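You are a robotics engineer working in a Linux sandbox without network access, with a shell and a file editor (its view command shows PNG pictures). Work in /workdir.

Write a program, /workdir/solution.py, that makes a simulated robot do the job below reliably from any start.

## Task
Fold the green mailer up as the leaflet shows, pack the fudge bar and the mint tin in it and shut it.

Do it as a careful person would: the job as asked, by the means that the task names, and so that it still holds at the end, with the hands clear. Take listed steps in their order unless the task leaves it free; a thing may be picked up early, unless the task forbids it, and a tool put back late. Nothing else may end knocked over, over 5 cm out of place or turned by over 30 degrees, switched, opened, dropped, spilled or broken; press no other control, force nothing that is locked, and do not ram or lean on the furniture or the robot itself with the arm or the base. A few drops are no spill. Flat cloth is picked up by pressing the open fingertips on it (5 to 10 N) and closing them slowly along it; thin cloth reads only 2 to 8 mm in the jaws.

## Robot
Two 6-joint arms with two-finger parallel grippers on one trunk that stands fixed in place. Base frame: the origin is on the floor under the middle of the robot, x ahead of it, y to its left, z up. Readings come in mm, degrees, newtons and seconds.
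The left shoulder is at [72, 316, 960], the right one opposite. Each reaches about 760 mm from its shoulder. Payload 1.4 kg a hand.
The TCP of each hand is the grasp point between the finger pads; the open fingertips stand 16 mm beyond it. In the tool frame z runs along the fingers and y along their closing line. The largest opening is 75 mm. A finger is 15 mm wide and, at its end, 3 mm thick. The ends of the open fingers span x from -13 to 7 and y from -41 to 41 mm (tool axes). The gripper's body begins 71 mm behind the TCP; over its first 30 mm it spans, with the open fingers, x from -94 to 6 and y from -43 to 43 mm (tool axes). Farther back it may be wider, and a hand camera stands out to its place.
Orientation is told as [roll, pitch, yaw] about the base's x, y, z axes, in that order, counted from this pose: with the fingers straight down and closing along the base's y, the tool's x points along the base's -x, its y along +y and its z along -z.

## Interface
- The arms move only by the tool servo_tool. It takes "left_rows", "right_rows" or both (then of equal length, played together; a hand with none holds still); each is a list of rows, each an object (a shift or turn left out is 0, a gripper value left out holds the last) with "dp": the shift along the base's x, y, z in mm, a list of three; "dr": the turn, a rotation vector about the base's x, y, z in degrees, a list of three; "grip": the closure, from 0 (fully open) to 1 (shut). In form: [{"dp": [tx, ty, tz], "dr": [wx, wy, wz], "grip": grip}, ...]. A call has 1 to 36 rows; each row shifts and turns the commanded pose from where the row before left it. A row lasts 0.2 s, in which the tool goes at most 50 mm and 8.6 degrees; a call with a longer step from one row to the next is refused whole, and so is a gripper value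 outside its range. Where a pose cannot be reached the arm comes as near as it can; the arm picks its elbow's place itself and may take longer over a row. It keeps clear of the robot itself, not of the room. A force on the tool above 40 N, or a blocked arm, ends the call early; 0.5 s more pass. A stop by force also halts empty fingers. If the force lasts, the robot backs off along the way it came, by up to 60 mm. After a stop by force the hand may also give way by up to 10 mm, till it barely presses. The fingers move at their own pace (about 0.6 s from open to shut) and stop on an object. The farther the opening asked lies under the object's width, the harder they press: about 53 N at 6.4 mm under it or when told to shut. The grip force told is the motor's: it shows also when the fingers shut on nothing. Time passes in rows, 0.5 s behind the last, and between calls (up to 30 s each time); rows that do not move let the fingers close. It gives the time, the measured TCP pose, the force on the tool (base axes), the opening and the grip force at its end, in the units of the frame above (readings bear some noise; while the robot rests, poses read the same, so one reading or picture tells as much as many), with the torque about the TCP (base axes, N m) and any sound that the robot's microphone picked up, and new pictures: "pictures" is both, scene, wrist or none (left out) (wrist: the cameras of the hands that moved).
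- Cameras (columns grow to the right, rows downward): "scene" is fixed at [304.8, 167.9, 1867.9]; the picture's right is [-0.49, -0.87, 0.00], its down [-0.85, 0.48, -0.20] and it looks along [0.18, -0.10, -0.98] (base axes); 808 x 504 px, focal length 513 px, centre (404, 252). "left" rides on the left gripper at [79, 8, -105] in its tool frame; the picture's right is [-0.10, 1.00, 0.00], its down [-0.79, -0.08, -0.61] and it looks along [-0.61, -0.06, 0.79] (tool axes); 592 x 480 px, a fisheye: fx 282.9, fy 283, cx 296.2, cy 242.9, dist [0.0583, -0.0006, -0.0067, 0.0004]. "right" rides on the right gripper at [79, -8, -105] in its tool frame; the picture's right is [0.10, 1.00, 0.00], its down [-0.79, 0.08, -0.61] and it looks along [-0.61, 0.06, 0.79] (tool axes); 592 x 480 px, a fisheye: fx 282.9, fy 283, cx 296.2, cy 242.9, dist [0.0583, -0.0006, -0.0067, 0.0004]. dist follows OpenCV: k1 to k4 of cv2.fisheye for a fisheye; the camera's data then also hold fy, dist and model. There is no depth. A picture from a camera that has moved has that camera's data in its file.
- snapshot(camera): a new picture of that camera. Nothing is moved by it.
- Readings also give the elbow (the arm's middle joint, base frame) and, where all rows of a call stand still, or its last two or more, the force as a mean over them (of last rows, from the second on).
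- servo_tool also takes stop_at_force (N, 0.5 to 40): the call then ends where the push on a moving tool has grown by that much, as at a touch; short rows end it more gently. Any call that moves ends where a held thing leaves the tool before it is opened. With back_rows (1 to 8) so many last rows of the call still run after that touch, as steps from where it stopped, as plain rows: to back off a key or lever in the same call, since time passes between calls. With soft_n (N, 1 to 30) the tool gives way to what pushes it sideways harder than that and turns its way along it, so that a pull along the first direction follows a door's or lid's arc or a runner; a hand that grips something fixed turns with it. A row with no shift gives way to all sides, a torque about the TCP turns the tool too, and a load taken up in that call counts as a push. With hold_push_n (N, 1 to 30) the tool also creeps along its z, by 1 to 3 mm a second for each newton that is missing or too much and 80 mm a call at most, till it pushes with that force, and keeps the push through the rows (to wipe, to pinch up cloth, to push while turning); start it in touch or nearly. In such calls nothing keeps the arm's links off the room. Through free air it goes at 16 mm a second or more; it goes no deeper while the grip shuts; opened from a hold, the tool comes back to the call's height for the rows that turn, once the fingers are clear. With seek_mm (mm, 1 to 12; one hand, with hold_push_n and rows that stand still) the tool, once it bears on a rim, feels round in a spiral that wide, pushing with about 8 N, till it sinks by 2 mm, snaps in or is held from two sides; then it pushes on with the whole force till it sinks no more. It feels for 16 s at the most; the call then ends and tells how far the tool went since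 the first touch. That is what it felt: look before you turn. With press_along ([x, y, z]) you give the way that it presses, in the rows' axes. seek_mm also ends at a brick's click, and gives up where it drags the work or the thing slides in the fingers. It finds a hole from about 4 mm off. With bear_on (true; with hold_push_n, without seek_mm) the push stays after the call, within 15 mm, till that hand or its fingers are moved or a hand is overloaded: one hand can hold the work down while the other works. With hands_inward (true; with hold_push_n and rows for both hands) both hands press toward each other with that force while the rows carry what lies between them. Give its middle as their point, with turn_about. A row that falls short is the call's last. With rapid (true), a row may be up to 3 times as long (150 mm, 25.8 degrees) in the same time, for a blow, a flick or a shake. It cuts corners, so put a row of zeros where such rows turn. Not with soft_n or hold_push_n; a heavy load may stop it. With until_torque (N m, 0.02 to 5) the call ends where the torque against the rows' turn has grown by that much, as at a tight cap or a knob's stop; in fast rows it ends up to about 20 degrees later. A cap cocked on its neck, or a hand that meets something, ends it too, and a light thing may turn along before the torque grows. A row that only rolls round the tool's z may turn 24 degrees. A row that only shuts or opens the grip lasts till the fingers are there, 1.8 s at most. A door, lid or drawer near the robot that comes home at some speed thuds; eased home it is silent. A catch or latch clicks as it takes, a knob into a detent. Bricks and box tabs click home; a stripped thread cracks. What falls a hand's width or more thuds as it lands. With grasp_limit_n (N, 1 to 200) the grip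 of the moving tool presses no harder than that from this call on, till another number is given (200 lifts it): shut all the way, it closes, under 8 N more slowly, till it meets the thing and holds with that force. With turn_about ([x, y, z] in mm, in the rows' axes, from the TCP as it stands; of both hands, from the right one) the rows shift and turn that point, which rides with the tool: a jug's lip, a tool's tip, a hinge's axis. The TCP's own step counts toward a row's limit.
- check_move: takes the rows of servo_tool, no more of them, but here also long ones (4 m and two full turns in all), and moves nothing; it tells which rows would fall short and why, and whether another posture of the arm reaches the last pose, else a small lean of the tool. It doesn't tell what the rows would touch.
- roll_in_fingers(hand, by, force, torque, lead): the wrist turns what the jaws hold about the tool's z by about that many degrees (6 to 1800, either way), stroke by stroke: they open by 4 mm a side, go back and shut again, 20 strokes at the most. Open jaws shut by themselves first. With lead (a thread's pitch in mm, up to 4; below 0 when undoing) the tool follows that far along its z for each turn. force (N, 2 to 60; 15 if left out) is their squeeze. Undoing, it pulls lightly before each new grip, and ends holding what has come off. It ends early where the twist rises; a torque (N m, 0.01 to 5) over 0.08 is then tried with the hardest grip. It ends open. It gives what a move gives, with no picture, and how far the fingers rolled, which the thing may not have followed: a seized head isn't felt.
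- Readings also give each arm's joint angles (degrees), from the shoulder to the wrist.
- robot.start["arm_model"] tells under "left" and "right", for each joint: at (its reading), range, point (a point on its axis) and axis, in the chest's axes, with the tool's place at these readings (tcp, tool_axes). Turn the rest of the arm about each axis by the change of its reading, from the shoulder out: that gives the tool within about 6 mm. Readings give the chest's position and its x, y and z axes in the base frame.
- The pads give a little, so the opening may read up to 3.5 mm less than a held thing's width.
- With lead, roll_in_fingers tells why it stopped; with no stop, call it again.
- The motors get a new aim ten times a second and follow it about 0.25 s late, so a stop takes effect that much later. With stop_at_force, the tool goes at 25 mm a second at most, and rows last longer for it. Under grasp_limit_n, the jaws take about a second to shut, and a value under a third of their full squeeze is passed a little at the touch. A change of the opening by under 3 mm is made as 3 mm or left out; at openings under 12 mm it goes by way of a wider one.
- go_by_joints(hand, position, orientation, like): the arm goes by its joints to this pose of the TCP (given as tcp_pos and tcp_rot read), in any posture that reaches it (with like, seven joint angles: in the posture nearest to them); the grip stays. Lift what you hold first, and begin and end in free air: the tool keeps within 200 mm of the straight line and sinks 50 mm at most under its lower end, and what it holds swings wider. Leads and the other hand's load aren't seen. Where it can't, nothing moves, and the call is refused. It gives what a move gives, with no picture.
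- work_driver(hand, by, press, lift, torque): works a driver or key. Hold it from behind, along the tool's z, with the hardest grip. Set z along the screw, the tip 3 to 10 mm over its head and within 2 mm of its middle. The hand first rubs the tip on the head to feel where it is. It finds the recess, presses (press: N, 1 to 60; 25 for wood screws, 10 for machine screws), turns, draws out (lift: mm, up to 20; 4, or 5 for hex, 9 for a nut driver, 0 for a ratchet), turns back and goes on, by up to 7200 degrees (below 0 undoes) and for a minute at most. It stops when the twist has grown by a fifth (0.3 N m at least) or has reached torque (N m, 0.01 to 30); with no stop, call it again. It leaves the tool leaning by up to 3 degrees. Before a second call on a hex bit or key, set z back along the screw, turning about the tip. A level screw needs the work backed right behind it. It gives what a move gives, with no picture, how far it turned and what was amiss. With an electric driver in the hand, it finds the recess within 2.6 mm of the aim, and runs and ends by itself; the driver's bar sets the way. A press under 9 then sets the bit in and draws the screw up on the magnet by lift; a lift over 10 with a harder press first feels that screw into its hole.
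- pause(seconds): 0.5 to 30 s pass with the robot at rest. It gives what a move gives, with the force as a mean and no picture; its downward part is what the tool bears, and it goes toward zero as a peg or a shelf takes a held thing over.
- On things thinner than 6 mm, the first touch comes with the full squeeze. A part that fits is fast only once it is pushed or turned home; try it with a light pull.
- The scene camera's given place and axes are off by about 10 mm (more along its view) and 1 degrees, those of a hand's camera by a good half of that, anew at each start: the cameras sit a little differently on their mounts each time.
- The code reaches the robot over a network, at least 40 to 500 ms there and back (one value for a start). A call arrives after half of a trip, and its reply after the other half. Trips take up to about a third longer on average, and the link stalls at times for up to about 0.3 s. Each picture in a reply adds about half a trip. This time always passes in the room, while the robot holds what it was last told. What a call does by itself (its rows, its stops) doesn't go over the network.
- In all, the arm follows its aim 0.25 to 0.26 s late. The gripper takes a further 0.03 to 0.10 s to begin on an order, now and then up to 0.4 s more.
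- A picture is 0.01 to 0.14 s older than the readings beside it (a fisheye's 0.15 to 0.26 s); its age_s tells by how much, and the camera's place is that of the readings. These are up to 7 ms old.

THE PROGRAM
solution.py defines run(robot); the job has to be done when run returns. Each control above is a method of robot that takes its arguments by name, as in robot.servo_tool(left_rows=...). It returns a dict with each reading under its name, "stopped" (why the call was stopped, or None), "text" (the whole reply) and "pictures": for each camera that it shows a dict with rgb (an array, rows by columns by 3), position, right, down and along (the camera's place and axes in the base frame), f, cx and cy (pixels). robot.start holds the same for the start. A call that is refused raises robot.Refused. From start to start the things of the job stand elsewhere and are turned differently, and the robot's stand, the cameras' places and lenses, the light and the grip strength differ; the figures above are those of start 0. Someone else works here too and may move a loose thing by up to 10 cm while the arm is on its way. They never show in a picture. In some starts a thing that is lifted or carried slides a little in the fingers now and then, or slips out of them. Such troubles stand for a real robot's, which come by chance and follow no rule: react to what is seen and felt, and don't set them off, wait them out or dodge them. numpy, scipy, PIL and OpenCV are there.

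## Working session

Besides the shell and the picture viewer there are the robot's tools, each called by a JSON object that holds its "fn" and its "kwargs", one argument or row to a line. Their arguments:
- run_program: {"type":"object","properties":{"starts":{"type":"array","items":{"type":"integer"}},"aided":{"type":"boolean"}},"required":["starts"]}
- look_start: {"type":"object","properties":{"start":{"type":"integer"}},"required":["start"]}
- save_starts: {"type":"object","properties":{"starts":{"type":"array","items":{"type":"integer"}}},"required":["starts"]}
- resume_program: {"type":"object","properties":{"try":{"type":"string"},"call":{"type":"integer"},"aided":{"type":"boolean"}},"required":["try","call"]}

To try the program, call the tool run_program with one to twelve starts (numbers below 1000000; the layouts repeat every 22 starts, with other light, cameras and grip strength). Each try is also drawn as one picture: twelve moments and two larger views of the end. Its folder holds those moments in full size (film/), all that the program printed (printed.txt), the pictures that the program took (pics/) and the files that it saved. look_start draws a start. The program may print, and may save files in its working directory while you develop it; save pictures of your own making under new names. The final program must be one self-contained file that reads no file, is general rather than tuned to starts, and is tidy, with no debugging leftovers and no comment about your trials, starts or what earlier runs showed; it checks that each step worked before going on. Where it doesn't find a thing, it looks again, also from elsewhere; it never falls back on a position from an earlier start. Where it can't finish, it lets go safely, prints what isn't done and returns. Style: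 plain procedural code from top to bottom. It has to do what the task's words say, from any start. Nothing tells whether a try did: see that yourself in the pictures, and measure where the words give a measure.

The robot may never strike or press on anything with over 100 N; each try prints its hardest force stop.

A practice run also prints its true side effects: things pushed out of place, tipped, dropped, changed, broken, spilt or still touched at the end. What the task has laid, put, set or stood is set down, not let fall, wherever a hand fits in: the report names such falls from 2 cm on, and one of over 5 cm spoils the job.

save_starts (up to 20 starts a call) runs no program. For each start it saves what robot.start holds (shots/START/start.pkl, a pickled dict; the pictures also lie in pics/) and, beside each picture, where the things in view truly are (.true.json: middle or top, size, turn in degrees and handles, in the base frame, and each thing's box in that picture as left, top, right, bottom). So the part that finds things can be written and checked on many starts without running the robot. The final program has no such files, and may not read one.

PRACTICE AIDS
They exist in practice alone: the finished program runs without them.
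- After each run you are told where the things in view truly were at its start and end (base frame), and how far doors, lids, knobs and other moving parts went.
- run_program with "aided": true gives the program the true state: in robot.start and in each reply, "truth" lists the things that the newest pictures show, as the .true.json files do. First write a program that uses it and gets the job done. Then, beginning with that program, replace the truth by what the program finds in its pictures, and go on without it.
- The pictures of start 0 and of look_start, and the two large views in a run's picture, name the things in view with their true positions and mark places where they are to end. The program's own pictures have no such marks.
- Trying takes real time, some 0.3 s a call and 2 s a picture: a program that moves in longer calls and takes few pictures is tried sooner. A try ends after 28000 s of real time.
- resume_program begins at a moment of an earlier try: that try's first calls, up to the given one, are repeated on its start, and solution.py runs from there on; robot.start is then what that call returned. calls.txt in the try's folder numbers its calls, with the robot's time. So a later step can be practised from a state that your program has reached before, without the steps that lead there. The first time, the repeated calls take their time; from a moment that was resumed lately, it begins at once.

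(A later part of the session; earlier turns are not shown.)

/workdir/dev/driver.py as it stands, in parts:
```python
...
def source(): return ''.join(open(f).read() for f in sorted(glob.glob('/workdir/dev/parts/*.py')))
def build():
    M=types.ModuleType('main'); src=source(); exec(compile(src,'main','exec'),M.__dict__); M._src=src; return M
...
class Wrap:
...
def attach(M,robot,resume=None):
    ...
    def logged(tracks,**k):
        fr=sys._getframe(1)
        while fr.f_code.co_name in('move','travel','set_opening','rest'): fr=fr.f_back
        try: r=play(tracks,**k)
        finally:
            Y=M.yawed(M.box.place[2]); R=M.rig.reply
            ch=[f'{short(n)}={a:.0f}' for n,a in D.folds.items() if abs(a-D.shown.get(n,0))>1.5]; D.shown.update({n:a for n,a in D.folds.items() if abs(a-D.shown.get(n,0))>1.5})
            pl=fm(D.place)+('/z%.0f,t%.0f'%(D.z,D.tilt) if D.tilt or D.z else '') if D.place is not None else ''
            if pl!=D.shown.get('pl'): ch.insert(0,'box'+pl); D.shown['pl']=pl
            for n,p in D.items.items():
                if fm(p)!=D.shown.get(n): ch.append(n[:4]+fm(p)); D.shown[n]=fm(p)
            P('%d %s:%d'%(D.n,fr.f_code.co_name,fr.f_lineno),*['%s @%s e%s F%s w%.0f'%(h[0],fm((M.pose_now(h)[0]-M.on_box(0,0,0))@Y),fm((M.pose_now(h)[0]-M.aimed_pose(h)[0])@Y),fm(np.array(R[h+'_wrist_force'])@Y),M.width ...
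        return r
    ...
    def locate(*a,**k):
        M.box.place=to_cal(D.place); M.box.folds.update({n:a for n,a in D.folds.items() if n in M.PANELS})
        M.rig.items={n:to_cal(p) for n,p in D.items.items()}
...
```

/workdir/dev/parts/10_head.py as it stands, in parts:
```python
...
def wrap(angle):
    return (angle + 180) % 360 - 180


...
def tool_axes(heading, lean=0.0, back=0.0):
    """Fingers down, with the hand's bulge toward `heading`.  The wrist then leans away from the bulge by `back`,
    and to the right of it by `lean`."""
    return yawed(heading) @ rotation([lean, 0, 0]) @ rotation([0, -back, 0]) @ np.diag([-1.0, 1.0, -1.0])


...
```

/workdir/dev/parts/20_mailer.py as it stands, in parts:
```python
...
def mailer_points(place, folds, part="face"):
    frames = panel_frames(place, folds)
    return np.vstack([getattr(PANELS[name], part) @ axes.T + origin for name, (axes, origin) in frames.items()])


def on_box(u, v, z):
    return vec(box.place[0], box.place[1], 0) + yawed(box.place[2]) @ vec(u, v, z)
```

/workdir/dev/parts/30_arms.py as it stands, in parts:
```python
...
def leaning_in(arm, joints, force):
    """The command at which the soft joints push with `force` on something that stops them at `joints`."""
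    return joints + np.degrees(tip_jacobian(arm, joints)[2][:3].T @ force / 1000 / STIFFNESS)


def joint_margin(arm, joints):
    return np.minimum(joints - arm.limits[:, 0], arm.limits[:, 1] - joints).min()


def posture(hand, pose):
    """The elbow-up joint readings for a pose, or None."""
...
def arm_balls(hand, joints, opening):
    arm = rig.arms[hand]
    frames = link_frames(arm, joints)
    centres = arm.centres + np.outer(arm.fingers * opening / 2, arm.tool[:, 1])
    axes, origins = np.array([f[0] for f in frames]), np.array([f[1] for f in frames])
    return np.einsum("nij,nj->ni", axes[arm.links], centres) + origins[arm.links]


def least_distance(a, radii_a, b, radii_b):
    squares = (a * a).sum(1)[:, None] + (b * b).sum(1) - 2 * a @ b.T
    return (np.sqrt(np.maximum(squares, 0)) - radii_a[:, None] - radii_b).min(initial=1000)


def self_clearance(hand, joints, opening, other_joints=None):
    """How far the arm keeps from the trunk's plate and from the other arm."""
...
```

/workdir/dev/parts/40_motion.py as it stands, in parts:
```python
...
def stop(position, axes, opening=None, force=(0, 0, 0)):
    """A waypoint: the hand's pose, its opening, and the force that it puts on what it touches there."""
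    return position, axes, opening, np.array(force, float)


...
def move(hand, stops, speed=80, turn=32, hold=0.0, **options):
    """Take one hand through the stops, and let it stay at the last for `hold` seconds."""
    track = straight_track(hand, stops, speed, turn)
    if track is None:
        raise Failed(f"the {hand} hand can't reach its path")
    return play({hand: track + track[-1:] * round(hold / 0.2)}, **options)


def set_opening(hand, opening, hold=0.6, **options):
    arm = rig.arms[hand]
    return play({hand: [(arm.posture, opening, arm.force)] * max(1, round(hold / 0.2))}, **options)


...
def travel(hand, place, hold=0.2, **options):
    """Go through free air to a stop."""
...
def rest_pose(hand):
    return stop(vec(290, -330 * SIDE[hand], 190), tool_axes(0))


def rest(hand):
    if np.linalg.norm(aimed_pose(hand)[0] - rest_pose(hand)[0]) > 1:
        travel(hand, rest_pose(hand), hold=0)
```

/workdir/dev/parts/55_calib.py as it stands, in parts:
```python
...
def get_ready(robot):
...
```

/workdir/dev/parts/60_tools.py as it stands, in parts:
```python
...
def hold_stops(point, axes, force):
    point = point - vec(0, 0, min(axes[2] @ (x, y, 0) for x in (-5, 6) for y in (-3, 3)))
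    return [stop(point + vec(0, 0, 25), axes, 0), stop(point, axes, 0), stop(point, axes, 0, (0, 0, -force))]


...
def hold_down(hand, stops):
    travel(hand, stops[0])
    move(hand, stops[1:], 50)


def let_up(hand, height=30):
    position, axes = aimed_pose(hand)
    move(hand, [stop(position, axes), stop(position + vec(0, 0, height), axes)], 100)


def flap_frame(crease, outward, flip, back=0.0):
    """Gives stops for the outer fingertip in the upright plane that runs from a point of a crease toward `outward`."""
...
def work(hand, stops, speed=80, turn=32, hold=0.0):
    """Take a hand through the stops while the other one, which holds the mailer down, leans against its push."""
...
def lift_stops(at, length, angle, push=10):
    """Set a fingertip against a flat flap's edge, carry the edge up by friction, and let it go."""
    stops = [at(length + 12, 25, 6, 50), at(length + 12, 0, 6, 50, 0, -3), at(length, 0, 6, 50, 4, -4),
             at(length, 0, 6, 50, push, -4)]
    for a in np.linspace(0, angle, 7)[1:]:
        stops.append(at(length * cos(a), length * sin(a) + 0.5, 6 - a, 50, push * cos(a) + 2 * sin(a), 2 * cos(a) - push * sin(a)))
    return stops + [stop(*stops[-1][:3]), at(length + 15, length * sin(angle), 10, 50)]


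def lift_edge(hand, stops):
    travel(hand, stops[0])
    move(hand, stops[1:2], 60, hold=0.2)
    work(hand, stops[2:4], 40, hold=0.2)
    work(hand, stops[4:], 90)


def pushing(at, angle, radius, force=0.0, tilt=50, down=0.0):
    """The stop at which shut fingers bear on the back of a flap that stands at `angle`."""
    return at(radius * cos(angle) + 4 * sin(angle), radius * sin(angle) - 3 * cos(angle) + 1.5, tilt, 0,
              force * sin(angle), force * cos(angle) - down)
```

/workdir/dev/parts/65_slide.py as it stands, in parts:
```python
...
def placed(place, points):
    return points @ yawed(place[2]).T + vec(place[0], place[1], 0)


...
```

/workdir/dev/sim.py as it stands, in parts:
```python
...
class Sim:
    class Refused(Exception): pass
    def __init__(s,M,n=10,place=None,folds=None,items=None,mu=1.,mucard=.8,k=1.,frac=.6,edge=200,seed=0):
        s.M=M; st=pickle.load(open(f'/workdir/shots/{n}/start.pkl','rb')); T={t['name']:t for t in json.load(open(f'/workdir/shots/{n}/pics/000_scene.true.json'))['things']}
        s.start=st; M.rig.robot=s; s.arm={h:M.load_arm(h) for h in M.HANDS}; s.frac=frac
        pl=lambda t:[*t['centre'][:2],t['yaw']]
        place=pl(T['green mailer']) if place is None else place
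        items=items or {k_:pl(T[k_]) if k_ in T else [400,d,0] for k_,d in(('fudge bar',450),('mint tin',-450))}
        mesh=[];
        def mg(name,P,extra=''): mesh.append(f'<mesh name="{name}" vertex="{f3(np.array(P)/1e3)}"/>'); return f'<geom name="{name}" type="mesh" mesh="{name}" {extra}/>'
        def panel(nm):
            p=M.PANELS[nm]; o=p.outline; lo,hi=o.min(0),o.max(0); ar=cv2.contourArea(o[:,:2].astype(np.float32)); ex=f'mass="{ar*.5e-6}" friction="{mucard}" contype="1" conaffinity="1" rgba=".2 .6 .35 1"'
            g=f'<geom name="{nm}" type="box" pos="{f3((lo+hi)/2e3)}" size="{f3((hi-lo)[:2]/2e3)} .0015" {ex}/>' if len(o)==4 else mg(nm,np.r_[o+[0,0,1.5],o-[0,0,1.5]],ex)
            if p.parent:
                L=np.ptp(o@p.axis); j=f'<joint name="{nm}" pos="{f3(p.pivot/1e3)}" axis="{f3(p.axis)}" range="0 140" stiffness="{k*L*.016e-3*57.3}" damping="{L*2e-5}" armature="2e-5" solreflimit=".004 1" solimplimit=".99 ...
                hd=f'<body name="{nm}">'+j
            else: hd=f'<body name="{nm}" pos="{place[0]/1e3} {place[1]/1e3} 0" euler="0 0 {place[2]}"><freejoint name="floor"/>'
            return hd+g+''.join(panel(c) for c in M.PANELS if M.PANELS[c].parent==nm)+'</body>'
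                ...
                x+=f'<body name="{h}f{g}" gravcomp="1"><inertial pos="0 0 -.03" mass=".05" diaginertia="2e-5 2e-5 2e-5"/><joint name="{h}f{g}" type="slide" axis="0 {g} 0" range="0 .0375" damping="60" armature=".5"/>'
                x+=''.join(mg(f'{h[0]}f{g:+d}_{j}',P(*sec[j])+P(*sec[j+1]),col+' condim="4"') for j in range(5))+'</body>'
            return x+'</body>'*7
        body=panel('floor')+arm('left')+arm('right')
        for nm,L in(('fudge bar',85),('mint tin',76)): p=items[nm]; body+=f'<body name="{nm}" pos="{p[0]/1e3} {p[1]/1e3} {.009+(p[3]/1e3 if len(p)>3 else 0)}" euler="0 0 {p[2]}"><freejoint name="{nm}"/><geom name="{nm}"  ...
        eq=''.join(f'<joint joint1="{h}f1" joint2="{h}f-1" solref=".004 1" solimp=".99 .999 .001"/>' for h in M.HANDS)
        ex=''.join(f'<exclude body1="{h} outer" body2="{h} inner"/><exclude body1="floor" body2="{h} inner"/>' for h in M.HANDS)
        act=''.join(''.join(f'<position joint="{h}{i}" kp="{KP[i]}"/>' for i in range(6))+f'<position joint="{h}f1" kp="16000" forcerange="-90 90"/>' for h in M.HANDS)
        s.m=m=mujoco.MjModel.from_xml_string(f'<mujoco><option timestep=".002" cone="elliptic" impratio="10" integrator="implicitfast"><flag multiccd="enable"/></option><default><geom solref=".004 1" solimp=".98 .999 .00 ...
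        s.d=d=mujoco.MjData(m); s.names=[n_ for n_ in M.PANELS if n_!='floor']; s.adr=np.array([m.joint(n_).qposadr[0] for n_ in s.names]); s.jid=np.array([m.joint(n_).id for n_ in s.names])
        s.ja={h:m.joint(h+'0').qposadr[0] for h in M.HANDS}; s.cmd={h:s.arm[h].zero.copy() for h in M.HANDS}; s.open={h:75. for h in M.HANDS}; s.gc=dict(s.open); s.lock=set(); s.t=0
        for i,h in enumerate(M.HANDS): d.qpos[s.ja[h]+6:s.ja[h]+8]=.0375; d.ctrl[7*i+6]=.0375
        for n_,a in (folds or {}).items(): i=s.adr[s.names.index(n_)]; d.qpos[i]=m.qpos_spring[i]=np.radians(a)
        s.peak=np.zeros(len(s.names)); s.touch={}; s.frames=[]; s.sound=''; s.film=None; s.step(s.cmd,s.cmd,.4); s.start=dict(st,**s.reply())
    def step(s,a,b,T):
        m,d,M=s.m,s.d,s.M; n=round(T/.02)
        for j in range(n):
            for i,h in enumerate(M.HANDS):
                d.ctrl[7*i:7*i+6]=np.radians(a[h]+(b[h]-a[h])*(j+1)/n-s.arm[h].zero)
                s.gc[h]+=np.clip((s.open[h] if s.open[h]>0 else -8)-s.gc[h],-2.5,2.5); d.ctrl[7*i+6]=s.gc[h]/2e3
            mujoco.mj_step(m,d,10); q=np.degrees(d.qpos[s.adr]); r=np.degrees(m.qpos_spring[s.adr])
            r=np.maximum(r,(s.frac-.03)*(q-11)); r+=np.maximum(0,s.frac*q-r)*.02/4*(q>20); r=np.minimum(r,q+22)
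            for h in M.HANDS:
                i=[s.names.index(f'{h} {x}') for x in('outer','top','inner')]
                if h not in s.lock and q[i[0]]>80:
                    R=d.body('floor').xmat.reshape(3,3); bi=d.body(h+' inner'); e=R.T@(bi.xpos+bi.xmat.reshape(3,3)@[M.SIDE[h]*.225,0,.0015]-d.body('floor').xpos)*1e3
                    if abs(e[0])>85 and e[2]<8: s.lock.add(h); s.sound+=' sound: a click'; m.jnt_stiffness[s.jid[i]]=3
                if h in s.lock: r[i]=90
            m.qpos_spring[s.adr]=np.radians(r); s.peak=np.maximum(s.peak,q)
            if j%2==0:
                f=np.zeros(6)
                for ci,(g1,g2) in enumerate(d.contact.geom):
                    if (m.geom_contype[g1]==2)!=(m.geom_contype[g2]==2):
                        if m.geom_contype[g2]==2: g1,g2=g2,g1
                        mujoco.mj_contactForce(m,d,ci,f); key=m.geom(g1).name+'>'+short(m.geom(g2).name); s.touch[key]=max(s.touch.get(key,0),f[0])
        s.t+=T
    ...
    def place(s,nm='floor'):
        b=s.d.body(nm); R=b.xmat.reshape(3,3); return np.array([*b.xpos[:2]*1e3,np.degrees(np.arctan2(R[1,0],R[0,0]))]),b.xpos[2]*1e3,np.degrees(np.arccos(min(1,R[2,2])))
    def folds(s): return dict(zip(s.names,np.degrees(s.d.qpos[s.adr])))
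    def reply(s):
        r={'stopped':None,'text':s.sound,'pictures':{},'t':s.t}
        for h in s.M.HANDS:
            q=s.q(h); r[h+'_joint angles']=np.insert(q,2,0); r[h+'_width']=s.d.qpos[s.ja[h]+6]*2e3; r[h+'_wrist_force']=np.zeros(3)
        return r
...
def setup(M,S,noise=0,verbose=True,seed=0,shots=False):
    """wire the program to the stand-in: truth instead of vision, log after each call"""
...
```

View /tmp/m.png

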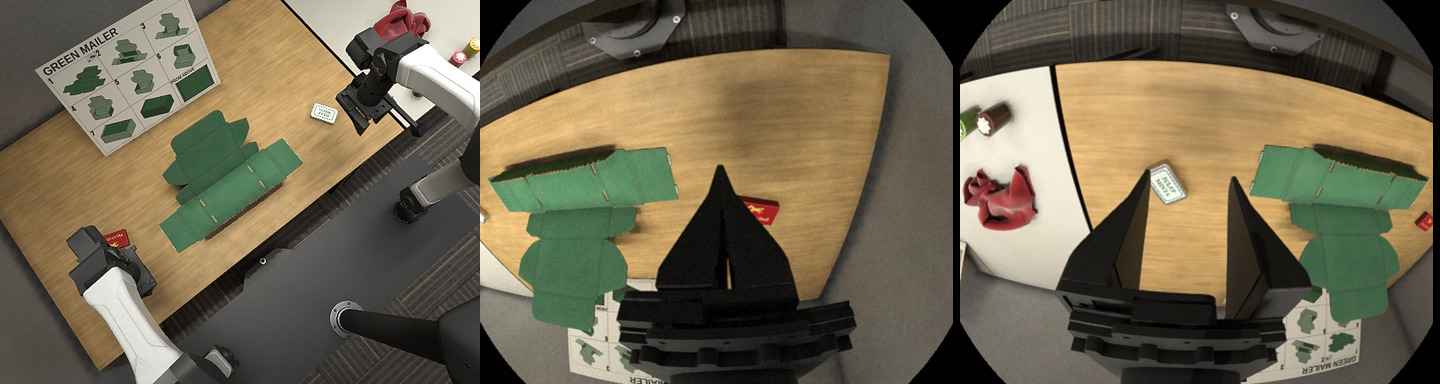

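```bash
cd /workdir
python3 - <<'E'
s=open('dev/sim.py').read()
s=s.replace("mu=1.,mucard=.8,k=1.,frac=.6","mu=.7,mucard=.45,mutable=.5,k=1.,frac=.6")
s=s.replace('size=".35 .7 .02" friction="{mu}"','size=".35 .7 .02" friction="{mutable}"')
s=s.replace('stiffness="{k*L*.016e-3*57.3}" damping="{L*2e-5}" armature="2e-5"','stiffness="{k*L*1.5e-3/13*57.3}" damping="{L*3e-5}" armature="4e-5"')
s=s.replace("""        for n_,a in (folds or {}).items(): i=s.adr[s.names.index(n_)]; d.qpos[i]=m.qpos_spring[i]=np.radians(a)""",
"""        s.k0=m.jnt_stiffness[s.jid].copy(); s.top=np.zeros(len(s.names))
        for n_,a in (folds or {}).items():
            if n_!='floor' and a>2: i=s.adr[s.names.index(n_)]; d.qpos[i]=m.qpos_spring[i]=np.radians(a); s.top[s.names.index(n_)]=max(a/.58,a+18)""")
s=s.replace("r=np.maximum(r,(s.frac-.03)*(q-11)); r+=np.maximum(0,s.frac*q-r)*.02/4*(q>20); r=np.minimum(r,q+22)",
"s.top=np.maximum(s.top,q); r=np.maximum(r,.42*(q-14)); r+=np.maximum(0,np.minimum(s.frac*q,q-14)-r)*.02/1.2; r-=np.maximum(0,r-q-9)*.02/1.2; m.jnt_stiffness[s.jid]=s.k0*13*np.maximum(1,s.top/13)**.15/np.maximum(13,.42*s.top+7)")
s=s.replace("; m.jnt_stiffness[s.jid[i]]=3","").replace("if h in s.lock: r[i]=90","if h in s.lock: r[i]=90; m.jnt_stiffness[s.jid[i]]=3")
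s=s.replace("while fr.f_code.co_name in('move','travel','set_opening','rest')","while fr.f_code.co_name in('move','travel','set_opening','rest','work','hold_down','let_up','move_both')")
open('dev/sim.py','w').write(s)
s=open('dev/driver.py').read()
s=s.replace("while fr.f_code.co_name in('move','travel','set_opening','rest')","while fr.f_code.co_name in('move','travel','set_opening','rest','work','hold_down','let_up','move_both')")
open('dev/driver.py','w').write(s)
E
cat > dev/parts/70_walls.py <<'E'
# ---------------------------------------------------------------- the front and back walls

def hands_by_side():
    """The hands on the front's side and on the lid's side, and the u of the line along which both work."""
    lid_left = cos(box.place[2]) > 0
    return ("right", "left", -25) if lid_left else ("left", "right", 25)


def across(hand, u, v, toward):
    """Stops in the plane across the crease at v; `toward` is 1 for the lid's side and -1 for the front's."""
    return flap_frame(on_box(u, v, 0), box.place[2] + 90 * toward, SIDE[hand])


def holding(hand, u, v, lean, force=18):
    """Stops that press on the flat card with the wrist leaning to the hand's own side."""
    return hold_stops(on_box(u, v, CARD), tool_axes(wrap(2 * box.place[2]) / 2, SIDE[hand] * lean), force)


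def rock_floor_up():
    """Hold the back wall down and lift the front edge, so that the back crease keeps the blank off the table."""
    front, back, u = hands_by_side()
    hold_down(back, holding(back, u, 105, 25, 20))
    lift_edge(front, lift_stops(across(front, u, FLOOR_V, -1), FRONT_EDGE + FLOOR_V, 34))


def start_front_wall():
    front, back, u = hands_by_side()
    at = across(front, u, -FLOOR_V, -1)
    move(front, [at(WALL + 20, 30, 50, 0), at(WALL + 14, 3, 50, 0), at(WALL - 15, 3, 50, 0)], 100)
    let_up(back)
    stops = holding(back, u, 12, 20)
    move(back, stops[:1])
    move(back, stops[1:], 50)
    work(front, [pushing(at, a, 47, 6) for a in (25, 50)], 100, hold=0.6)
    work(front, [at(80, 25, 50, 0), at(80, 70, 50, 0)], 100)
    let_up(back, 50)


def fold_back_wall():
    front, back, u = hands_by_side()
    at, length = across(back, u, FLOOR_V, 1), TUCK_EDGE - FLOOR_V
    travel(back, at(length + 20, 40, 50, 0))
    hold_down(front, holding(front, u, -45, 50))
    move(back, [at(length + 14, 3, 50, 0), at(length - 20, 3, 50, 0)])
    way = ((15, 205), (35, 200), (55, 185), (68, 150), (78, 90), (90, 48), (105, 48), (122, 48))
    work(back, [pushing(at, a, radius, 280 / radius) for a, radius in way], 120)
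    work(back, [pushing(at, 141, 48, 11, down=2)], 60, hold=5)
    work(back, [pushing(at, a, 48) for a in (120, 95, 72)] + [at(90, 40, 50, 0)], 100)
    let_up(front, 50)


def fold_front_wall():
    front, back, u = hands_by_side()
    at = across(front, u, -FLOOR_V, -1)
    move(front, [at(WALL + 25, 55, 58, 0)], 100)
    hold_down(back, holding(back, u, 12, 3))
    move(front, [at(WALL + 14, 4, 58, 0), at(WALL - 15, 4, 58, 0)], 100)
    work(front, [pushing(at, a, 47, 6, 58) for a in (25, 45, 65, 85, 105, 122)], 100)
    work(front, [pushing(at, 141, 47, 10, 58, 2)], 60, hold=5)
    work(front, [pushing(at, a, 47, 0, 58) for a in (120, 95, 70)] + [at(75, 60, 50, 0)], 100)
    let_up(back, 80)
    rest(front)


def turn_box(goal):
    """Take the mailer by its front wall and set it at the goal."""
    _, hand, u = hands_by_side()
    angle = box.folds["front"] + 6

    def grasp(place, height, above=0.0):
        axes = tool_axes(place[2] + 90 + 90 * SIDE[hand], SIDE[hand] * (angle - 90))
        return stop(placed(place, vec(1.6 * u, -FLOOR_V - 34 * cos(angle), 34 * sin(angle) + height)) - above * axes[:, 2], axes)

    move(hand, [stop(*grasp(box.place, 0, 45)[:2], 50), grasp(box.place, 0)], 100)
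    set_opening(hand, 0, 1.2, grasp_limit_n=15)
    way = [box.place + share * vec(*(goal - box.place)[:2], wrap(goal[2] - box.place[2])) for share in np.linspace(0, 1, 9)]
    move(hand, [grasp(place, 3) for place in way] + [grasp(goal, 0)], 100, 40)
    set_opening(hand, 50)
    move(hand, [grasp(goal, 0, 50)], 100)
    rest(hand)


E
cat > /tmp/a.py <<'E'
import sys; sys.path.insert(0,'/workdir/dev')
from sim import *
M=build(); X0,Y0,yaw=map(float,sys.argv[1:4])
S=Sim(M,4,place=[X0,Y0,yaw],items={'fudge bar':[400,560,0],'mint tin':[400,-560,0]}); setup(M,S)
for h in M.HANDS: M.rest(h)
for f in (M.rock_floor_up,M.start_front_wall,M.fold_back_wall,M.fold_front_wall,lambda:M.turn_box(M.vec(410,0,-90))): f(); M.locate()
E
time python3 /tmp/a.py 400 10 180
```

```text
2 <module>:5 l e-1,1,-0 w75 box400,10,-180 |  
3 <module>:5 r e-0,-1,-1 w75 box400,10,-180 |  
6 rock_floor_up:986 r e2,-0,-1 w-2 box400,10,-180 |  
8 rock_floor_up:986 r e0,0,-1 w-2 box400,10,180 | rf-1_0>B:10  
11 lift_edge:872 l e3,1,-1 w50 box400,10,180 | rf-1_0>B:10  
12 lift_edge:873 l e2,0,0 w50 box400,10,180 | rf-1_0>B:10 lf+1_0>table:5  
14 lift_edge:874 l e0,1,0 w51 r e0,-0,-0 w-2 box400,10,180 | lf+1_0>table:14 rf-1_0>B:10 lf+1_0>F:6  Traceback (most recent call last):
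  File "/tmp/a.py", line 6, in <module>
    for f in (M.rock_floor_up,M.start_front_wall,M.fold_back_wall,M.fold_front_wall,lambda:M.turn_box(M.vec(410,0,-90))): f(); M.locate()
                                                                                                                          ~^^
  File "main", line 987, in rock_floor_up
  File "main", line 875, in lift_edge
  File "main", line 856, in work
main.Failed: the left hand can't reach its path

real	0m2.667s
user	0m2.716s
sys	0m0.068s
```

```bash
cd /workdir; cat > dev/kin.py <<'E'
"""kinematic dry run: reach, joint margin and guard clearance of stage functions"""
import sys; sys.path.insert(0,'/workdir/dev')
import pickle,types,numpy as np
from driver import build
def make(place,folds={},n=4):
    M=build(); st=pickle.load(open(f'/workdir/shots/{n}/start.pkl','rb')); M.get_ready(types.SimpleNamespace(start=st)); M.rig.fixtures=np.zeros((0,3))
    M.box.place=np.array(place,float); M.box.folds.update(folds); M.rig.reply=dict(st); M.worst={}
    def play(tracks,**k):
        fr=sys._getframe(1)
        while fr.f_code.co_name in('move','travel','set_opening','rest','work','hold_down','let_up','move_both','lift_edge'): fr=fr.f_back
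        for i in range(max(map(len,tracks.values()))):
            for h,t in tracks.items():
                a=M.rig.arms[h]; a.posture,a.opening,a.force=t[min(i,len(t)-1)]; a.aim=M.leaning_in(a,a.posture,a.force)
                M.rig.reply[h+'_joint angles']=np.insert(a.posture,2,0); M.rig.reply[h+'_width']=a.opening
            for h in tracks:
                a=M.rig.arms[h]; w=M.worst.setdefault(fr.f_code.co_name,[99,0,99,0])
                jm,sc=M.joint_margin(a,a.aim),M.self_clearance(h,a.aim,a.opening)
                if jm<w[0]: w[:2]=jm,'%s%d'%(h[0],np.argmin(np.minimum(a.aim-a.limits[:,0],a.limits[:,1]-a.aim))+1)
                if sc<w[2]: w[2:]=sc,fr.f_lineno
        return ''
    M.play=play; M.locate=lambda *a,**k:None
    for h in M.HANDS: a=M.rig.arms[h]; a.aim=a.posture=M.posture(h,M.rest_pose(h))
    return M
def attempt(M,f,*a):
    M.worst={}
    try: f(*a)
    except M.Failed as e:
        tb=e.__traceback__; L=[]
        while tb: L.append(tb.tb_lineno); tb=tb.tb_next
        return 'FAIL%s'%L[1:3]
    return ' '.join('j%.0f%s/g%.0f'%(w[0],w[1],w[2]) for w in M.worst.values())
E
cat > /tmp/a.py <<'E'
import sys; sys.path.insert(0,'/workdir/dev')
from kin import *
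for X0 in (365,400,430):
  for Y0 in (10,30,50):
    M=make([X0,Y0,180]); out=[]
    for f,fo in ((M.rock_floor_up,{}),(M.start_front_wall,{}),(M.fold_back_wall,{'back':79}),(M.fold_front_wall,{'front':80}),(lambda:M.turn_box(M.vec(410,0,-90)),{})):
        out.append(attempt(M,f)); M.box.folds.update(fo)
    print(X0,Y0,' | '.join(out))
E
time python3 /tmp/a.py
```

```text
365 10 j6l4/g26 | j35l5/g56 | j33r4/g55 | j2r4/g6 | FAIL[6, 1044]
365 30 j10l4/g31 | j34l5/g56 | j37r5/g56 | j2r4/g6 | FAIL[6, 1044]
365 50 j13l4/g36 | j34l5/g56 | j37r5/g57 | j2r4/g5 | FAIL[6, 1038]
400 10 FAIL[987, 875] | j35l5/g80 | j30r4/g88 | j20l4/g3 | FAIL[6, 1044]
400 30 j5l4/g31 | j34l5/g82 | j34r4/g89 | j20l4/g3 | FAIL[6, 1038]
400 50 j9l4/g36 | j34l5/g83 | j37r5/g90 | j20l4/g2 | FAIL[6, 1038]
430 10 FAIL[987, 875] | j35l5/g79 | j26r4/g93 | j20l4/g0 | FAIL[6, 1038]
430 30 FAIL[987, 875] | j34l5/g81 | j30r4/g91 | j19r4/g-0 | FAIL[6, 1038]
430 50 j4l4/g35 | j34l5/g82 | j35r4/g89 | j14r4/g-1 | FAIL[6, 1038]
real	0m27.964s
user	0m27.202s
sys	0m0.531s
```

```bash
cd /workdir; cat > /tmp/a.py <<'E'
import sys; sys.path.insert(0,'/workdir/dev')
from kin import *
import itertools
Ms=[make([X0,Y0,180],{'back':78}) for X0,Y0 in ((370,30),(430,30))]
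res=[]
pts=[M.mailer_points(M.box.place,M.box.folds) for M in Ms]; pts=[p[p[:,2]>30] for p in pts]
for v,lean,back,head,du in itertools.product((12,20,28),(-5,0,5),(-10,0,10,20),(-10,0,10),(0,)):
  J=[M.posture('right',(M.on_box(25+du,v,3),M.tool_axes(head,lean,back))) for M in Ms]
  if any(j is None for j in J): continue
  lid=min(M.least_distance(M.arm_balls('right',j,0),M.rig.arms['right'].radii,p,0) for M,j,p in zip(Ms,J,pts))
  if lid<-3: continue
  for tilt,b2,r,u2 in itertools.product((58,64),(-15,0,15),(42,47),(0,25)):
    g=[]
    for M,j in zip(Ms,J):
        at=M.flap_frame(M.on_box(u2,-56.5,0),90,-1,b2); s=M.pushing(at,141,r,10,tilt,2); j2=M.posture('left',s)
        if j2 is None: g.append(-99); continue
        g.append(M.self_clearance('left',M.leaning_in(M.rig.arms['left'],j2,s[3]),0,M.leaning_in(M.rig.arms['right'],j,M.vec(0,5,-18))))
    res.append((round(min(g)),round(lid),v,lean,back,head,tilt,b2,r,u2))
res.sort(reverse=True)
for r in res[:12]: print(r)
print([r for r in res if r[1]>=4][:8])
print([r for r in res if r[1]>=2 and r[6:]==(58,0,47,25)][:8])
E
time python3 /tmp/a.py
```

```text
(4, -2, 12, 5, 20, 10, 64, 0, 42, 0)
(3, 2, 12, 5, 20, 0, 64, -15, 42, 0)
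(3, 2, 12, 5, 20, 0, 58, -15, 42, 0)
(2, 3, 20, 0, 20, 0, 64, -15, 42, 0)
(2, 3, 20, 0, 20, 0, 58, -15, 42, 0)
(2, 2, 12, 5, 20, 0, 64, 0, 42, 0)
(2, -2, 12, 5, 20, 10, 64, 15, 42, 0)
(2, -2, 12, 5, 20, 10, 64, -15, 42, 0)
(1, 3, 20, 0, 20, 0, 64, 0, 42, 0)
(1, 2, 12, 5, 20, 0, 64, -15, 47, 0)
(1, 2, 12, 5, 20, 0, 58, 0, 42, 0)
(1, -2, 20, 0, 20, 10, 64, 0, 42, 0)
[(-1, 10, 12, 0, 20, 0, 64, -15, 42, 0), (-2, 10, 12, 0, 20, 0, 64, 0, 42, 0), (-3, 11, 20, -5, 20, 0, 64, -15, 42, 0), (-4, 11, 20, -5, 20, 0, 64, 0, 42, 0), (-4, 10, 12, 0, 20, 0, 58, 0, 42, 0), (-4, 10, 12, 0, 20, 0, 58, -15, 42, 0), (-5, 10, 12, 0, 20, 0, 64, 0, 47, 0), (-5, 10, 12, 0, 20, 0, 64, -15, 47, 0)]
[(-11, 3, 28, -5, 20, 0, 58, 0, 47, 25), (-12, 3, 20, 0, 20, 0, 58, 0, 47, 25), (-12, 2, 20, 0, 10, 10, 58, 0, 47, 25), (-12, 2, 12, 5, 10, 10, 58, 0, 47, 25), (-13, 3, 28, -5, 20, -10, 58, 0, 47, 25), (-13, 3, 20, 0, 10, 0, 58, 0, 47, 25), (-13, 3, 12, 5, 10, 0, 58, 0, 47, 25), (-13, 3, 12, 5, 0, 0, 58, 0, 47, 25)]
real	0m5.273s
user	0m5.249s
sys	0m0.070s
```

```bash
cd /workdir; sed -i 's/itertools.product((58,64),(-15,0,15),(42,47),(0,25))/itertools.product((58,66),(0,),(47,),(-20,-5,65))/; s/itertools.product((12,20,28),(-5,0,5),(-10,0,10,20),(-10,0,10),(0,))/itertools.product((12,20),(-3,0,3),(0,10,20),(0,),(0,10))/; s/head,tilt,b2,r,u2))/du,tilt,b2,r,u2))/; s/r\[6:\]==(58,0,47,25)/r[6:]==(58,0,47,-5)/' /tmp/a.py; python3 /tmp/a.py
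```

```text
(12, -2, 20, 3, 20, 10, 66, 0, 47, -20)
(8, -2, 20, 3, 20, 10, 66, 0, 47, -5)
(8, -2, 20, 3, 20, 10, 58, 0, 47, -20)
(8, -2, 20, 3, 20, 0, 66, 0, 47, -20)
(7, 5, 12, 3, 20, 10, 66, 0, 47, -20)
(7, 2, 20, 0, 20, 10, 66, 0, 47, -20)
(6, -2, 20, 3, 20, 0, 66, 0, 47, -5)
(4, -2, 20, 3, 20, 10, 58, 0, 47, -5)
(4, -2, 20, 3, 20, 0, 58, 0, 47, -5)
(4, -2, 20, 3, 20, 0, 58, 0, 47, -20)
(3, 5, 12, 3, 20, 10, 66, 0, 47, -5)
(3, 5, 12, 3, 20, 0, 66, 0, 47, -20)
[(7, 5, 12, 3, 20, 10, 66, 0, 47, -20), (3, 5, 12, 3, 20, 10, 66, 0, 47, -5), (3, 5, 12, 3, 20, 0, 66, 0, 47, -20), (2, 10, 12, 0, 20, 10, 66, 0, 47, -20), (2, 7, 20, -3, 20, 10, 66, 0, 47, -20), (2, 5, 12, 3, 20, 10, 58, 0, 47, -20), (2, 5, 12, 3, 20, 0, 66, 0, 47, -5), (-1, 5, 12, 3, 20, 10, 58, 0, 47, -5)]
[(-1, 5, 12, 3, 20, 10, 58, 0, 47, -5), (-1, 5, 12, 3, 20, 0, 58, 0, 47, -5), (-1, 3, 20, 0, 20, 0, 58, 0, 47, -5), (-1, 2, 20, 0, 20, 10, 58, 0, 47, -5), (-6, 3, 20, 0, 10, 10, 58, 0, 47, -5), (-7, 10, 12, 0, 20, 10, 58, 0, 47, -5), (-7, 10, 12, 0, 20, 0, 58, 0, 47, -5), (-7, 8, 20, -3, 20, 0, 58, 0, 47, -5)]
```

```bash
cd /workdir; python3 - <<'E'
s=open('dev/parts/70_walls.py').read()
s=s.replace('''def holding(hand, u, v, lean, force=18):
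    """Stops that press on the flat card with the wrist leaning to the hand's own side."""
    return hold_stops(on_box(u, v, CARD), tool_axes(wrap(2 * box.place[2]) / 2, SIDE[hand] * lean), force)''',
'''def holding(hand, u, v, lean, back=0.0, force=18):
    """Stops that press on the flat card with the wrist leaning to the hand's own side."""
    return hold_stops(on_box(u, v, CARD), tool_axes(wrap(4 * box.place[2]) / 4, SIDE[hand] * lean, back), force)''')
s=s.replace("holding(back, u, 105, 25, 20)","holding(back, u, 105, 25, force=20)").replace("FRONT_EDGE + FLOOR_V, 34","FRONT_EDGE + FLOOR_V, 30")
s=s.replace('''    at = across(front, u, -FLOOR_V, -1)
    move(front, [at(WALL + 25, 55, 58, 0)], 100)
    hold_down(back, holding(back, u, 12, 3))''','''    at = across(front, -0.7 * u, -FLOOR_V, -1)
    move(front, [at(WALL + 25, 55, 58, 0)], 100)
    hold_down(back, holding(back, 1.1 * u, 12, 3, 17))''')
s=s.replace("47, 6, 58) for a in (25, 45, 65, 85, 105, 122)]","47, 6, 56 + a / 16) for a in (25, 45, 65, 85, 105, 122)]").replace("141, 47, 10, 58, 2","141, 47, 10, 64, 2")
s=s.replace("SIDE[hand] * (angle - 90))","SIDE[hand] * (angle - 90), 24)").replace("34 * cos(angle), 34 * sin(angle)","38 * cos(angle), 38 * sin(angle)").replace("grasp(box.place, 0, 45)","grasp(box.place, 0, 42)").replace("grasp(goal, 0, 50)","grasp(goal, 0, 45)")
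open('dev/parts/70_walls.py','w').write(s)
s=open('dev/parts/60_tools.py').read()
s=s.replace("6 - a, 50","6 - 0.85 * a, 50").replace("    work(hand, stops[4:], 90)\n","    work(hand, stops[4:-2], 90, hold=1)\n    work(hand, stops[-2:], 120)\n")
open('dev/parts/60_tools.py','w').write(s)
E
cat > /tmp/a.py <<'E'
import sys; sys.path.insert(0,'/workdir/dev')
from kin import *
for X0 in (365,400,430):
  for Y0 in (10,30,50):
    M=make([X0,Y0,180]); out=[]
    for f,fo in ((M.rock_floor_up,{}),(M.start_front_wall,{}),(M.fold_back_wall,{'back':79}),(M.fold_front_wall,{'front':80}),(lambda:M.turn_box(M.vec(410,0,-90)),{})):
        out.append(attempt(M,f)); M.box.folds.update(fo)
        if f==M.fold_front_wall: pass
    print(X0,Y0,' | '.join(out))
E
time python3 /tmp/a.py; python3 -c "
import sys; sys.path.insert(0,'dev')
from driver import *
L=source().split('\n')
for i in (1039,1045,1048): print(i,L[i-1])"
```

```text
365 10 j18l4/g55 | j35l5/g56 | j33r4/g55 | j20l4/g15 | j20r4/g14
365 30 j21l4/g54 | j34l5/g56 | j37r5/g56 | j20l4/g15 | j20r4/g14
365 50 j23l4/g54 | j34l5/g56 | j37r5/g57 | j20l4/g14 | j20r4/g14
400 10 j14l4/g56 | j35l5/g80 | j30r4/g88 | j20l4/g13 | j20r4/g42
400 30 j17l4/g62 | j34l5/g82 | j34r4/g89 | j20l4/g11 | j20r4/g42
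400 50 j20l4/g67 | j34l5/g83 | j37r5/g90 | j20l4/g10 | j20r4/g42
430 10 j8l4/g55 | j35l5/g79 | j26r4/g93 | j20l4/g9 | FAIL[6, 1045]
430 30 j12l4/g61 | j34l5/g81 | j30r4/g91 | j20l4/g8 | j20r4/g65
430 50 j15l4/g66 | j34l5/g82 | j35r4/g89 | j20l4/g7 | j20r4/g59
1039     move(hand, [stop(*grasp(box.place, 0, 42)[:2], 50), grasp(box.place, 0)], 100)
1045     rest(hand)
1048 
real	0m30.296s
user	0m27.876s
sys	0m1.589s
```

```bash
cd /workdir; cat > /tmp/a.py <<'E'
import sys; sys.path.insert(0,'/workdir/dev')
from sim import *
M=build(); X0,Y0,yaw=map(float,sys.argv[1:4])
S=Sim(M,4,place=[X0,Y0,yaw],items={'fudge bar':[400,560,0],'mint tin':[400,-560,0]}); setup(M,S)
for h in M.HANDS: M.rest(h)
for f in (M.rock_floor_up,M.start_front_wall,M.fold_back_wall,M.fold_front_wall,lambda:M.turn_box(M.vec(410,0,-90))): f(); M.locate()
E
time python3 /tmp/a.py 400 35 180 | cut -c1-220
```

```text
2 <module>:5 l e-1,1,-0 w75 box400,35,-180 |  
3 <module>:5 r e-0,-1,-1 w75 box400,35,-180 |  
6 rock_floor_up:987 r e3,-0,-1 w-2 box400,35,-180 |  
8 rock_floor_up:987 r e0,-0,-1 w-2 box400,35,180 | rf-1_0>B:10  
11 lift_edge:872 l e3,1,-2 w50 box400,35,180 | rf-1_0>B:10  
12 lift_edge:873 l e1,0,0 w50 box400,35,180 | rf-1_0>B:10 lf+1_0>table:5  
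14 lift_edge:874 l e0,1,0 w51 r e0,-1,-1 w-2 box400,35,180 | lf+1_0>table:7 rf-1_0>B:10 lf+1_0>F:4  
17 lift_edge:875 l e1,1,1 w51 r e1,-1,-0 w-2 box400,29,-180/z27,t27 F=7 B=27 | lf+1_0>table:2 lf+1_0>F:9 rf-1_0>B:10  
19 lift_edge:876 l e-1,-1,-1 w50 r e1,-1,-0 w-2 box400,35,-180/z10,t10 F=-0 B=9 | lf+1_0>F:5 rf-1_0>B:11  
22 start_front_wall:994 l e-0,0,-0 w-2 box400,35,-180/z10,t10 | rf-1_0>B:10 lf+1_0>table:38  
24 start_front_wall:995 r e1,-1,-1 w-2 box400,35,-180/z10,t10 | rf-1_0>B:10  
26 start_front_wall:997 r e1,-1,2 w-2 box400,35,-180/z10,t10 |  
28 start_front_wall:998 r e-2,-3,1 w-2 box400,35,-180/z2,t2 F=13 | rf-1_0>floor:16 lf-1_1>F:4 lf+1_0>table:2  
30 start_front_wall:999 l e0,-1,-0 w-2 r e-2,-1,0 w-2 box400,34,-180 F=46 | lf+1_0>table:2 rf-1_0>floor:19 lf-1_1>F:5 lf-1_0>F:7  
32 start_front_wall:1000 l e1,-1,-1 w-2 r e-2,-1,-0 w-2 box400,33,-180 F=22 | rf-1_0>floor:19 lf-1_0>F:5  
34 start_front_wall:1001 r e0,0,-1 w-2 box400,33,-180 | rf-1_0>floor:17  
37 fold_back_wall:1007 r e2,1,-2 w-2 box400,33,-180 |  
38 fold_back_wall:1008 l e0,2,2 w-2 box400,33,-180 |  
41 fold_back_wall:1008 l e2,-0,-1 w-2 box400,33,-180 | lf+1_0>floor:16  
43 fold_back_wall:1009 r e0,1,-1 w-2 box400,33,-180 | lf+1_0>floor:17  
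47 fold_back_wall:1011 r e-8,-11,28 w-2 l e1,-1,-1 w-2 box400,35,-180 B=112 L=21^36 T=0^5 | lf+1_0>floor:25 rf+1_1>T:2 rf+1_2>T:4 rf+1_0>T:3 rf+1_3>T:2 rf+1_0>L:10 rf-1_0>L:8  
54 fold_back_wall:1012 r e-4,-14,13 w-2 l e1,0,-1 w-2 box400,34,-180 B=138 L=10 | lf+1_0>floor:17 rf-1_0>L:17 lplate>T:1 rf-1_0>B:7  
56 fold_back_wall:1013 r e0,1,1 w-2 l e1,0,-1 w-2 box400,34,-180 B=82 L=14 | lf+1_0>floor:14 rf-1_0>B:7 rf-1_0>L:5 lplate>T:0 rf+1_0>L:4 rf+1_0>B:6  
58 fold_back_wall:1014 l e1,0,-0 w-2 box400,34,-180 | lf+1_0>floor:9  
60 fold_front_wall:1020 l e1,-1,0 w-2 box400,34,-180 |  
64 fold_front_wall:1021 r e-6,-25,33 w-2 box467,1,179/z30,t31 B=41 L=116 T=9^13 | rplate>T:18 rf+1_0>F:2 rf+1_0>rfe:4 rf+1_0>floor:4 rf+1_0>ro:1  
67 fold_front_wall:1021 r e-1,-2,-0 w-2 box475,-45,174 B=33^55 L=125 T=6 | rf+1_0>floor:1 rplate>T:16 rf+1_0>ro:4 rf-1_0>ro:8 rf-1_4>T:6 rf+1_0>rfe:4  
68 fold_front_wall:1022 l e0,0,-1 w-2 box475,-45,173 | rf+1_0>rfe:3 rplate>T:1 rf-1_4>T:6 rf-1_0>ro:8 rf+1_0>ro:4  
70 fold_front_wall:1023 l e6,7,-6 w-2 r e-1,-3,-0 w-2 box475,-45,173 | rf+1_0>rfe:5 rplate>T:2 rf-1_4>T:5 rf-1_0>ro:8 rf+1_0>ro:4  
77 fold_front_wall:1024 l e8,4,-20 w-2 r e0,-3,-0 w-2 box475,-45,173 F=14 | rf+1_0>rfe:5 rplate>T:2 rf-1_4>T:6 rf-1_0>ro:9 rf+1_0>ro:5 lf+1_0>F:3  
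79 fold_front_wall:1025 l e1,0,-1 w-2 r e0,-2,-0 w-2 box475,-46,173 F=21 | lf+1_0>F:2 rf+1_0>rfe:11 rplate>T:2 rf-1_4>T:5 rf-1_0>ro:8 rf+1_0>ro:4  
81 fold_front_wall:1026 r e1,-0,1 w-2 box476,-70,170 B=42^60 L=77 T=0 | rf+1_0>rfe:3 rplate>T:2 rf-1_4>T:5 rf-1_0>ro:8 rf+1_0>ro:4  
83 fold_front_wall:1027 l e-1,0,1 w-2 box476,-70,170 |  Traceback (most recent call last):
  File "/tmp/a.py", line 6, in <module>
    for f in (M.rock_floor_up,M.start_front_wall,M.fold_back_wall,M.fold_front_wall,lambda:M.turn_box(M.vec(410,0,-90))): f(); M.locate()
                                                                                                                          ~^^
  File "/tmp/a.py", line 6, in <lambda>
    for f in (M.rock_floor_up,M.start_front_wall,M.fold_back_wall,M.fold_front_wall,lambda:M.turn_box(M.vec(410,0,-90))): f(); M.locate()
                                                                                           ~~~~~~~~~~^^^^^^^^^^^^^^^^^^
  File "main", line 1039, in turn_box
  File "main", line 366, in move
main.Failed: the right hand can't reach its path

real	0m10.889s
user	0m9.990s
sys	0m0.230s
```

```bash
cd /workdir; python3 - <<'E'
s=open('dev/parts/70_walls.py').read()
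i=s.index("    move(back, [at(length + 14, 3, 50, 0)"); j=s.index("    let_up(front, 50)")
s=s[:i]+'''    move(back, [at(length + 14, 5, 50, 0), at(length - 20, 5, 50, 0)])
    work(back, [pushing(at, a, 200, 1.5) for a in (15, 30, 45, 60, 75, 90)], 180, hold=1.2)
    work(back, [pushing(at, a, 200, 0, tilt) for a, tilt in ((70, 50), (50, 52), (32, 60))] + [at(150, 45, 68, 0)], 200)
    work(back, [pushing(at, 45, 48, 0, 68)] + [pushing(at, a, 48, 6, 78 - a / 5) for a in (65, 85, 105, 122)], 120)
    work(back, [pushing(at, 141, 48, 11, down=2)], 60, hold=5)
    work(back, [pushing(at, a, 48, 0, 60) for a in (120, 95, 72)] + [at(90, 40, 60, 0)], 100)
'''+s[j:]
s=s.replace("at(WALL + 14, 3, 50, 0), at(WALL - 15, 3, 50, 0)","at(WALL + 14, 5, 50, 0), at(WALL - 15, 4, 50, 0)")
open('dev/parts/70_walls.py','w').write(s)
E
time python3 /tmp/a.py 400 35 180 | cut -c1-220 | tail -22
```

```text
43 fold_back_wall:1009 r e0,1,-1 w-2 box400,33,-180 | lf+1_0>floor:17  
47 fold_back_wall:1010 r e-1,-1,8 w-2 l e1,-2,2 w-2 box400,36,-180/z18,t19 B=60 L=14^18 T=0^5 | lf+1_0>floor:26 rf+1_1>T:3 rf+1_2>T:4 rf+1_0>T:3 rf+1_3>T:10 rf+1_0>L:6  
49 fold_back_wall:1011 r e3,1,-2 w-2 l e1,-1,-1 w-2 box400,33,-180 B=30 L=2 | lf+1_0>floor:23 rf+1_0>L:2 rf+1_0>T:2 rf+1_1>T:1  
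52 fold_back_wall:1012 r e-2,5,1 w-2 l e1,-1,-1 w-2 box400,33,-180 B=114 L=3^7 | lf+1_0>floor:20 rplate>T:7 rplate>L:15 rf+1_0>B:10  
58 fold_back_wall:1013 r e-1,1,-2 w-2 l e1,-1,-1 w-2 box400,33,-180 B=140 | lf+1_0>floor:9 rf+1_0>B:9 rf-1_0>B:11  
61 fold_back_wall:1014 r e1,1,0 w-2 l e1,-1,-1 w-2 box400,33,-180 B=83 | lf+1_0>floor:9 rf-1_0>B:11 rf+1_0>B:4  
63 fold_back_wall:1015 l e1,-0,-1 w-2 box400,33,-180 | lf+1_0>floor:9  
64 fold_front_wall:1021 l e1,-1,0 w-2 box400,33,-180 |  
69 fold_front_wall:1022 r e1,2,-3 w-2 box400,33,-180 |  
72 fold_front_wall:1022 r e0,1,-0 w-2 box400,33,-180 | rf-1_0>floor:13 rf+1_0>floor:5  
74 fold_front_wall:1023 l e1,0,-1 w-2 box400,33,-180 | rf-1_0>floor:13 rf+1_0>floor:5  
76 fold_front_wall:1024 l e-7,-8,3 w-2 r e-1,4,-0 w-2 box402,28,177 F=102 | rf-1_0>floor:15 rf+1_0>floor:7 rplate>L:1 lf-1_1>F:3 lf-1_0>F:11  
82 fold_front_wall:1025 l e-4,-1,-1 w-2 r e-1,3,-0 w-2 box402,28,177 F=135 | rf-1_0>floor:13 rf+1_0>floor:6 lf-1_0>F:10 lf+1_0>F:11  
85 fold_front_wall:1026 l e1,0,-1 w-2 r e-1,3,-0 w-2 box402,28,177 F=80 | rf-1_0>floor:13 rf+1_0>floor:6 lf+1_0>F:9 lf-1_0>F:5  
87 fold_front_wall:1027 r e-1,1,0 w-2 box401,27,178 | rf-1_0>floor:13 rf+1_0>floor:5  
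89 fold_front_wall:1028 l e-1,0,1 w-2 box401,27,178 |  
91 turn_box:1040 r e1,-1,1 w50 box401,27,178 |  
93 turn_box:1041 r e1,-1,1 w3 box402,28,178 F=86 | rf-1_0>F:2 rf+1_0>F:2 rf+1_1>F:2 rf-1_1>F:2  
97 turn_box:1043 r e0,-1,2 w3 box409,1,-90 | rf-1_0>F:5 rf-1_1>F:7 rf+1_0>F:6 rf+1_1>F:5  
98 turn_box:1044 r e-0,-1,2 w50 box410,1,-90 F=80 | rf-1_0>F:2 rf-1_1>F:2 rf+1_0>F:2 rf+1_1>F:2  
99 turn_box:1045 r e-0,-1,-1 w50 box410,1,-90 |  
104 turn_box:1046 r e-0,-0,1 w50 box410,1,-90 |  
real	0m10.162s
user	0m10.081s
sys	0m0.066s
```

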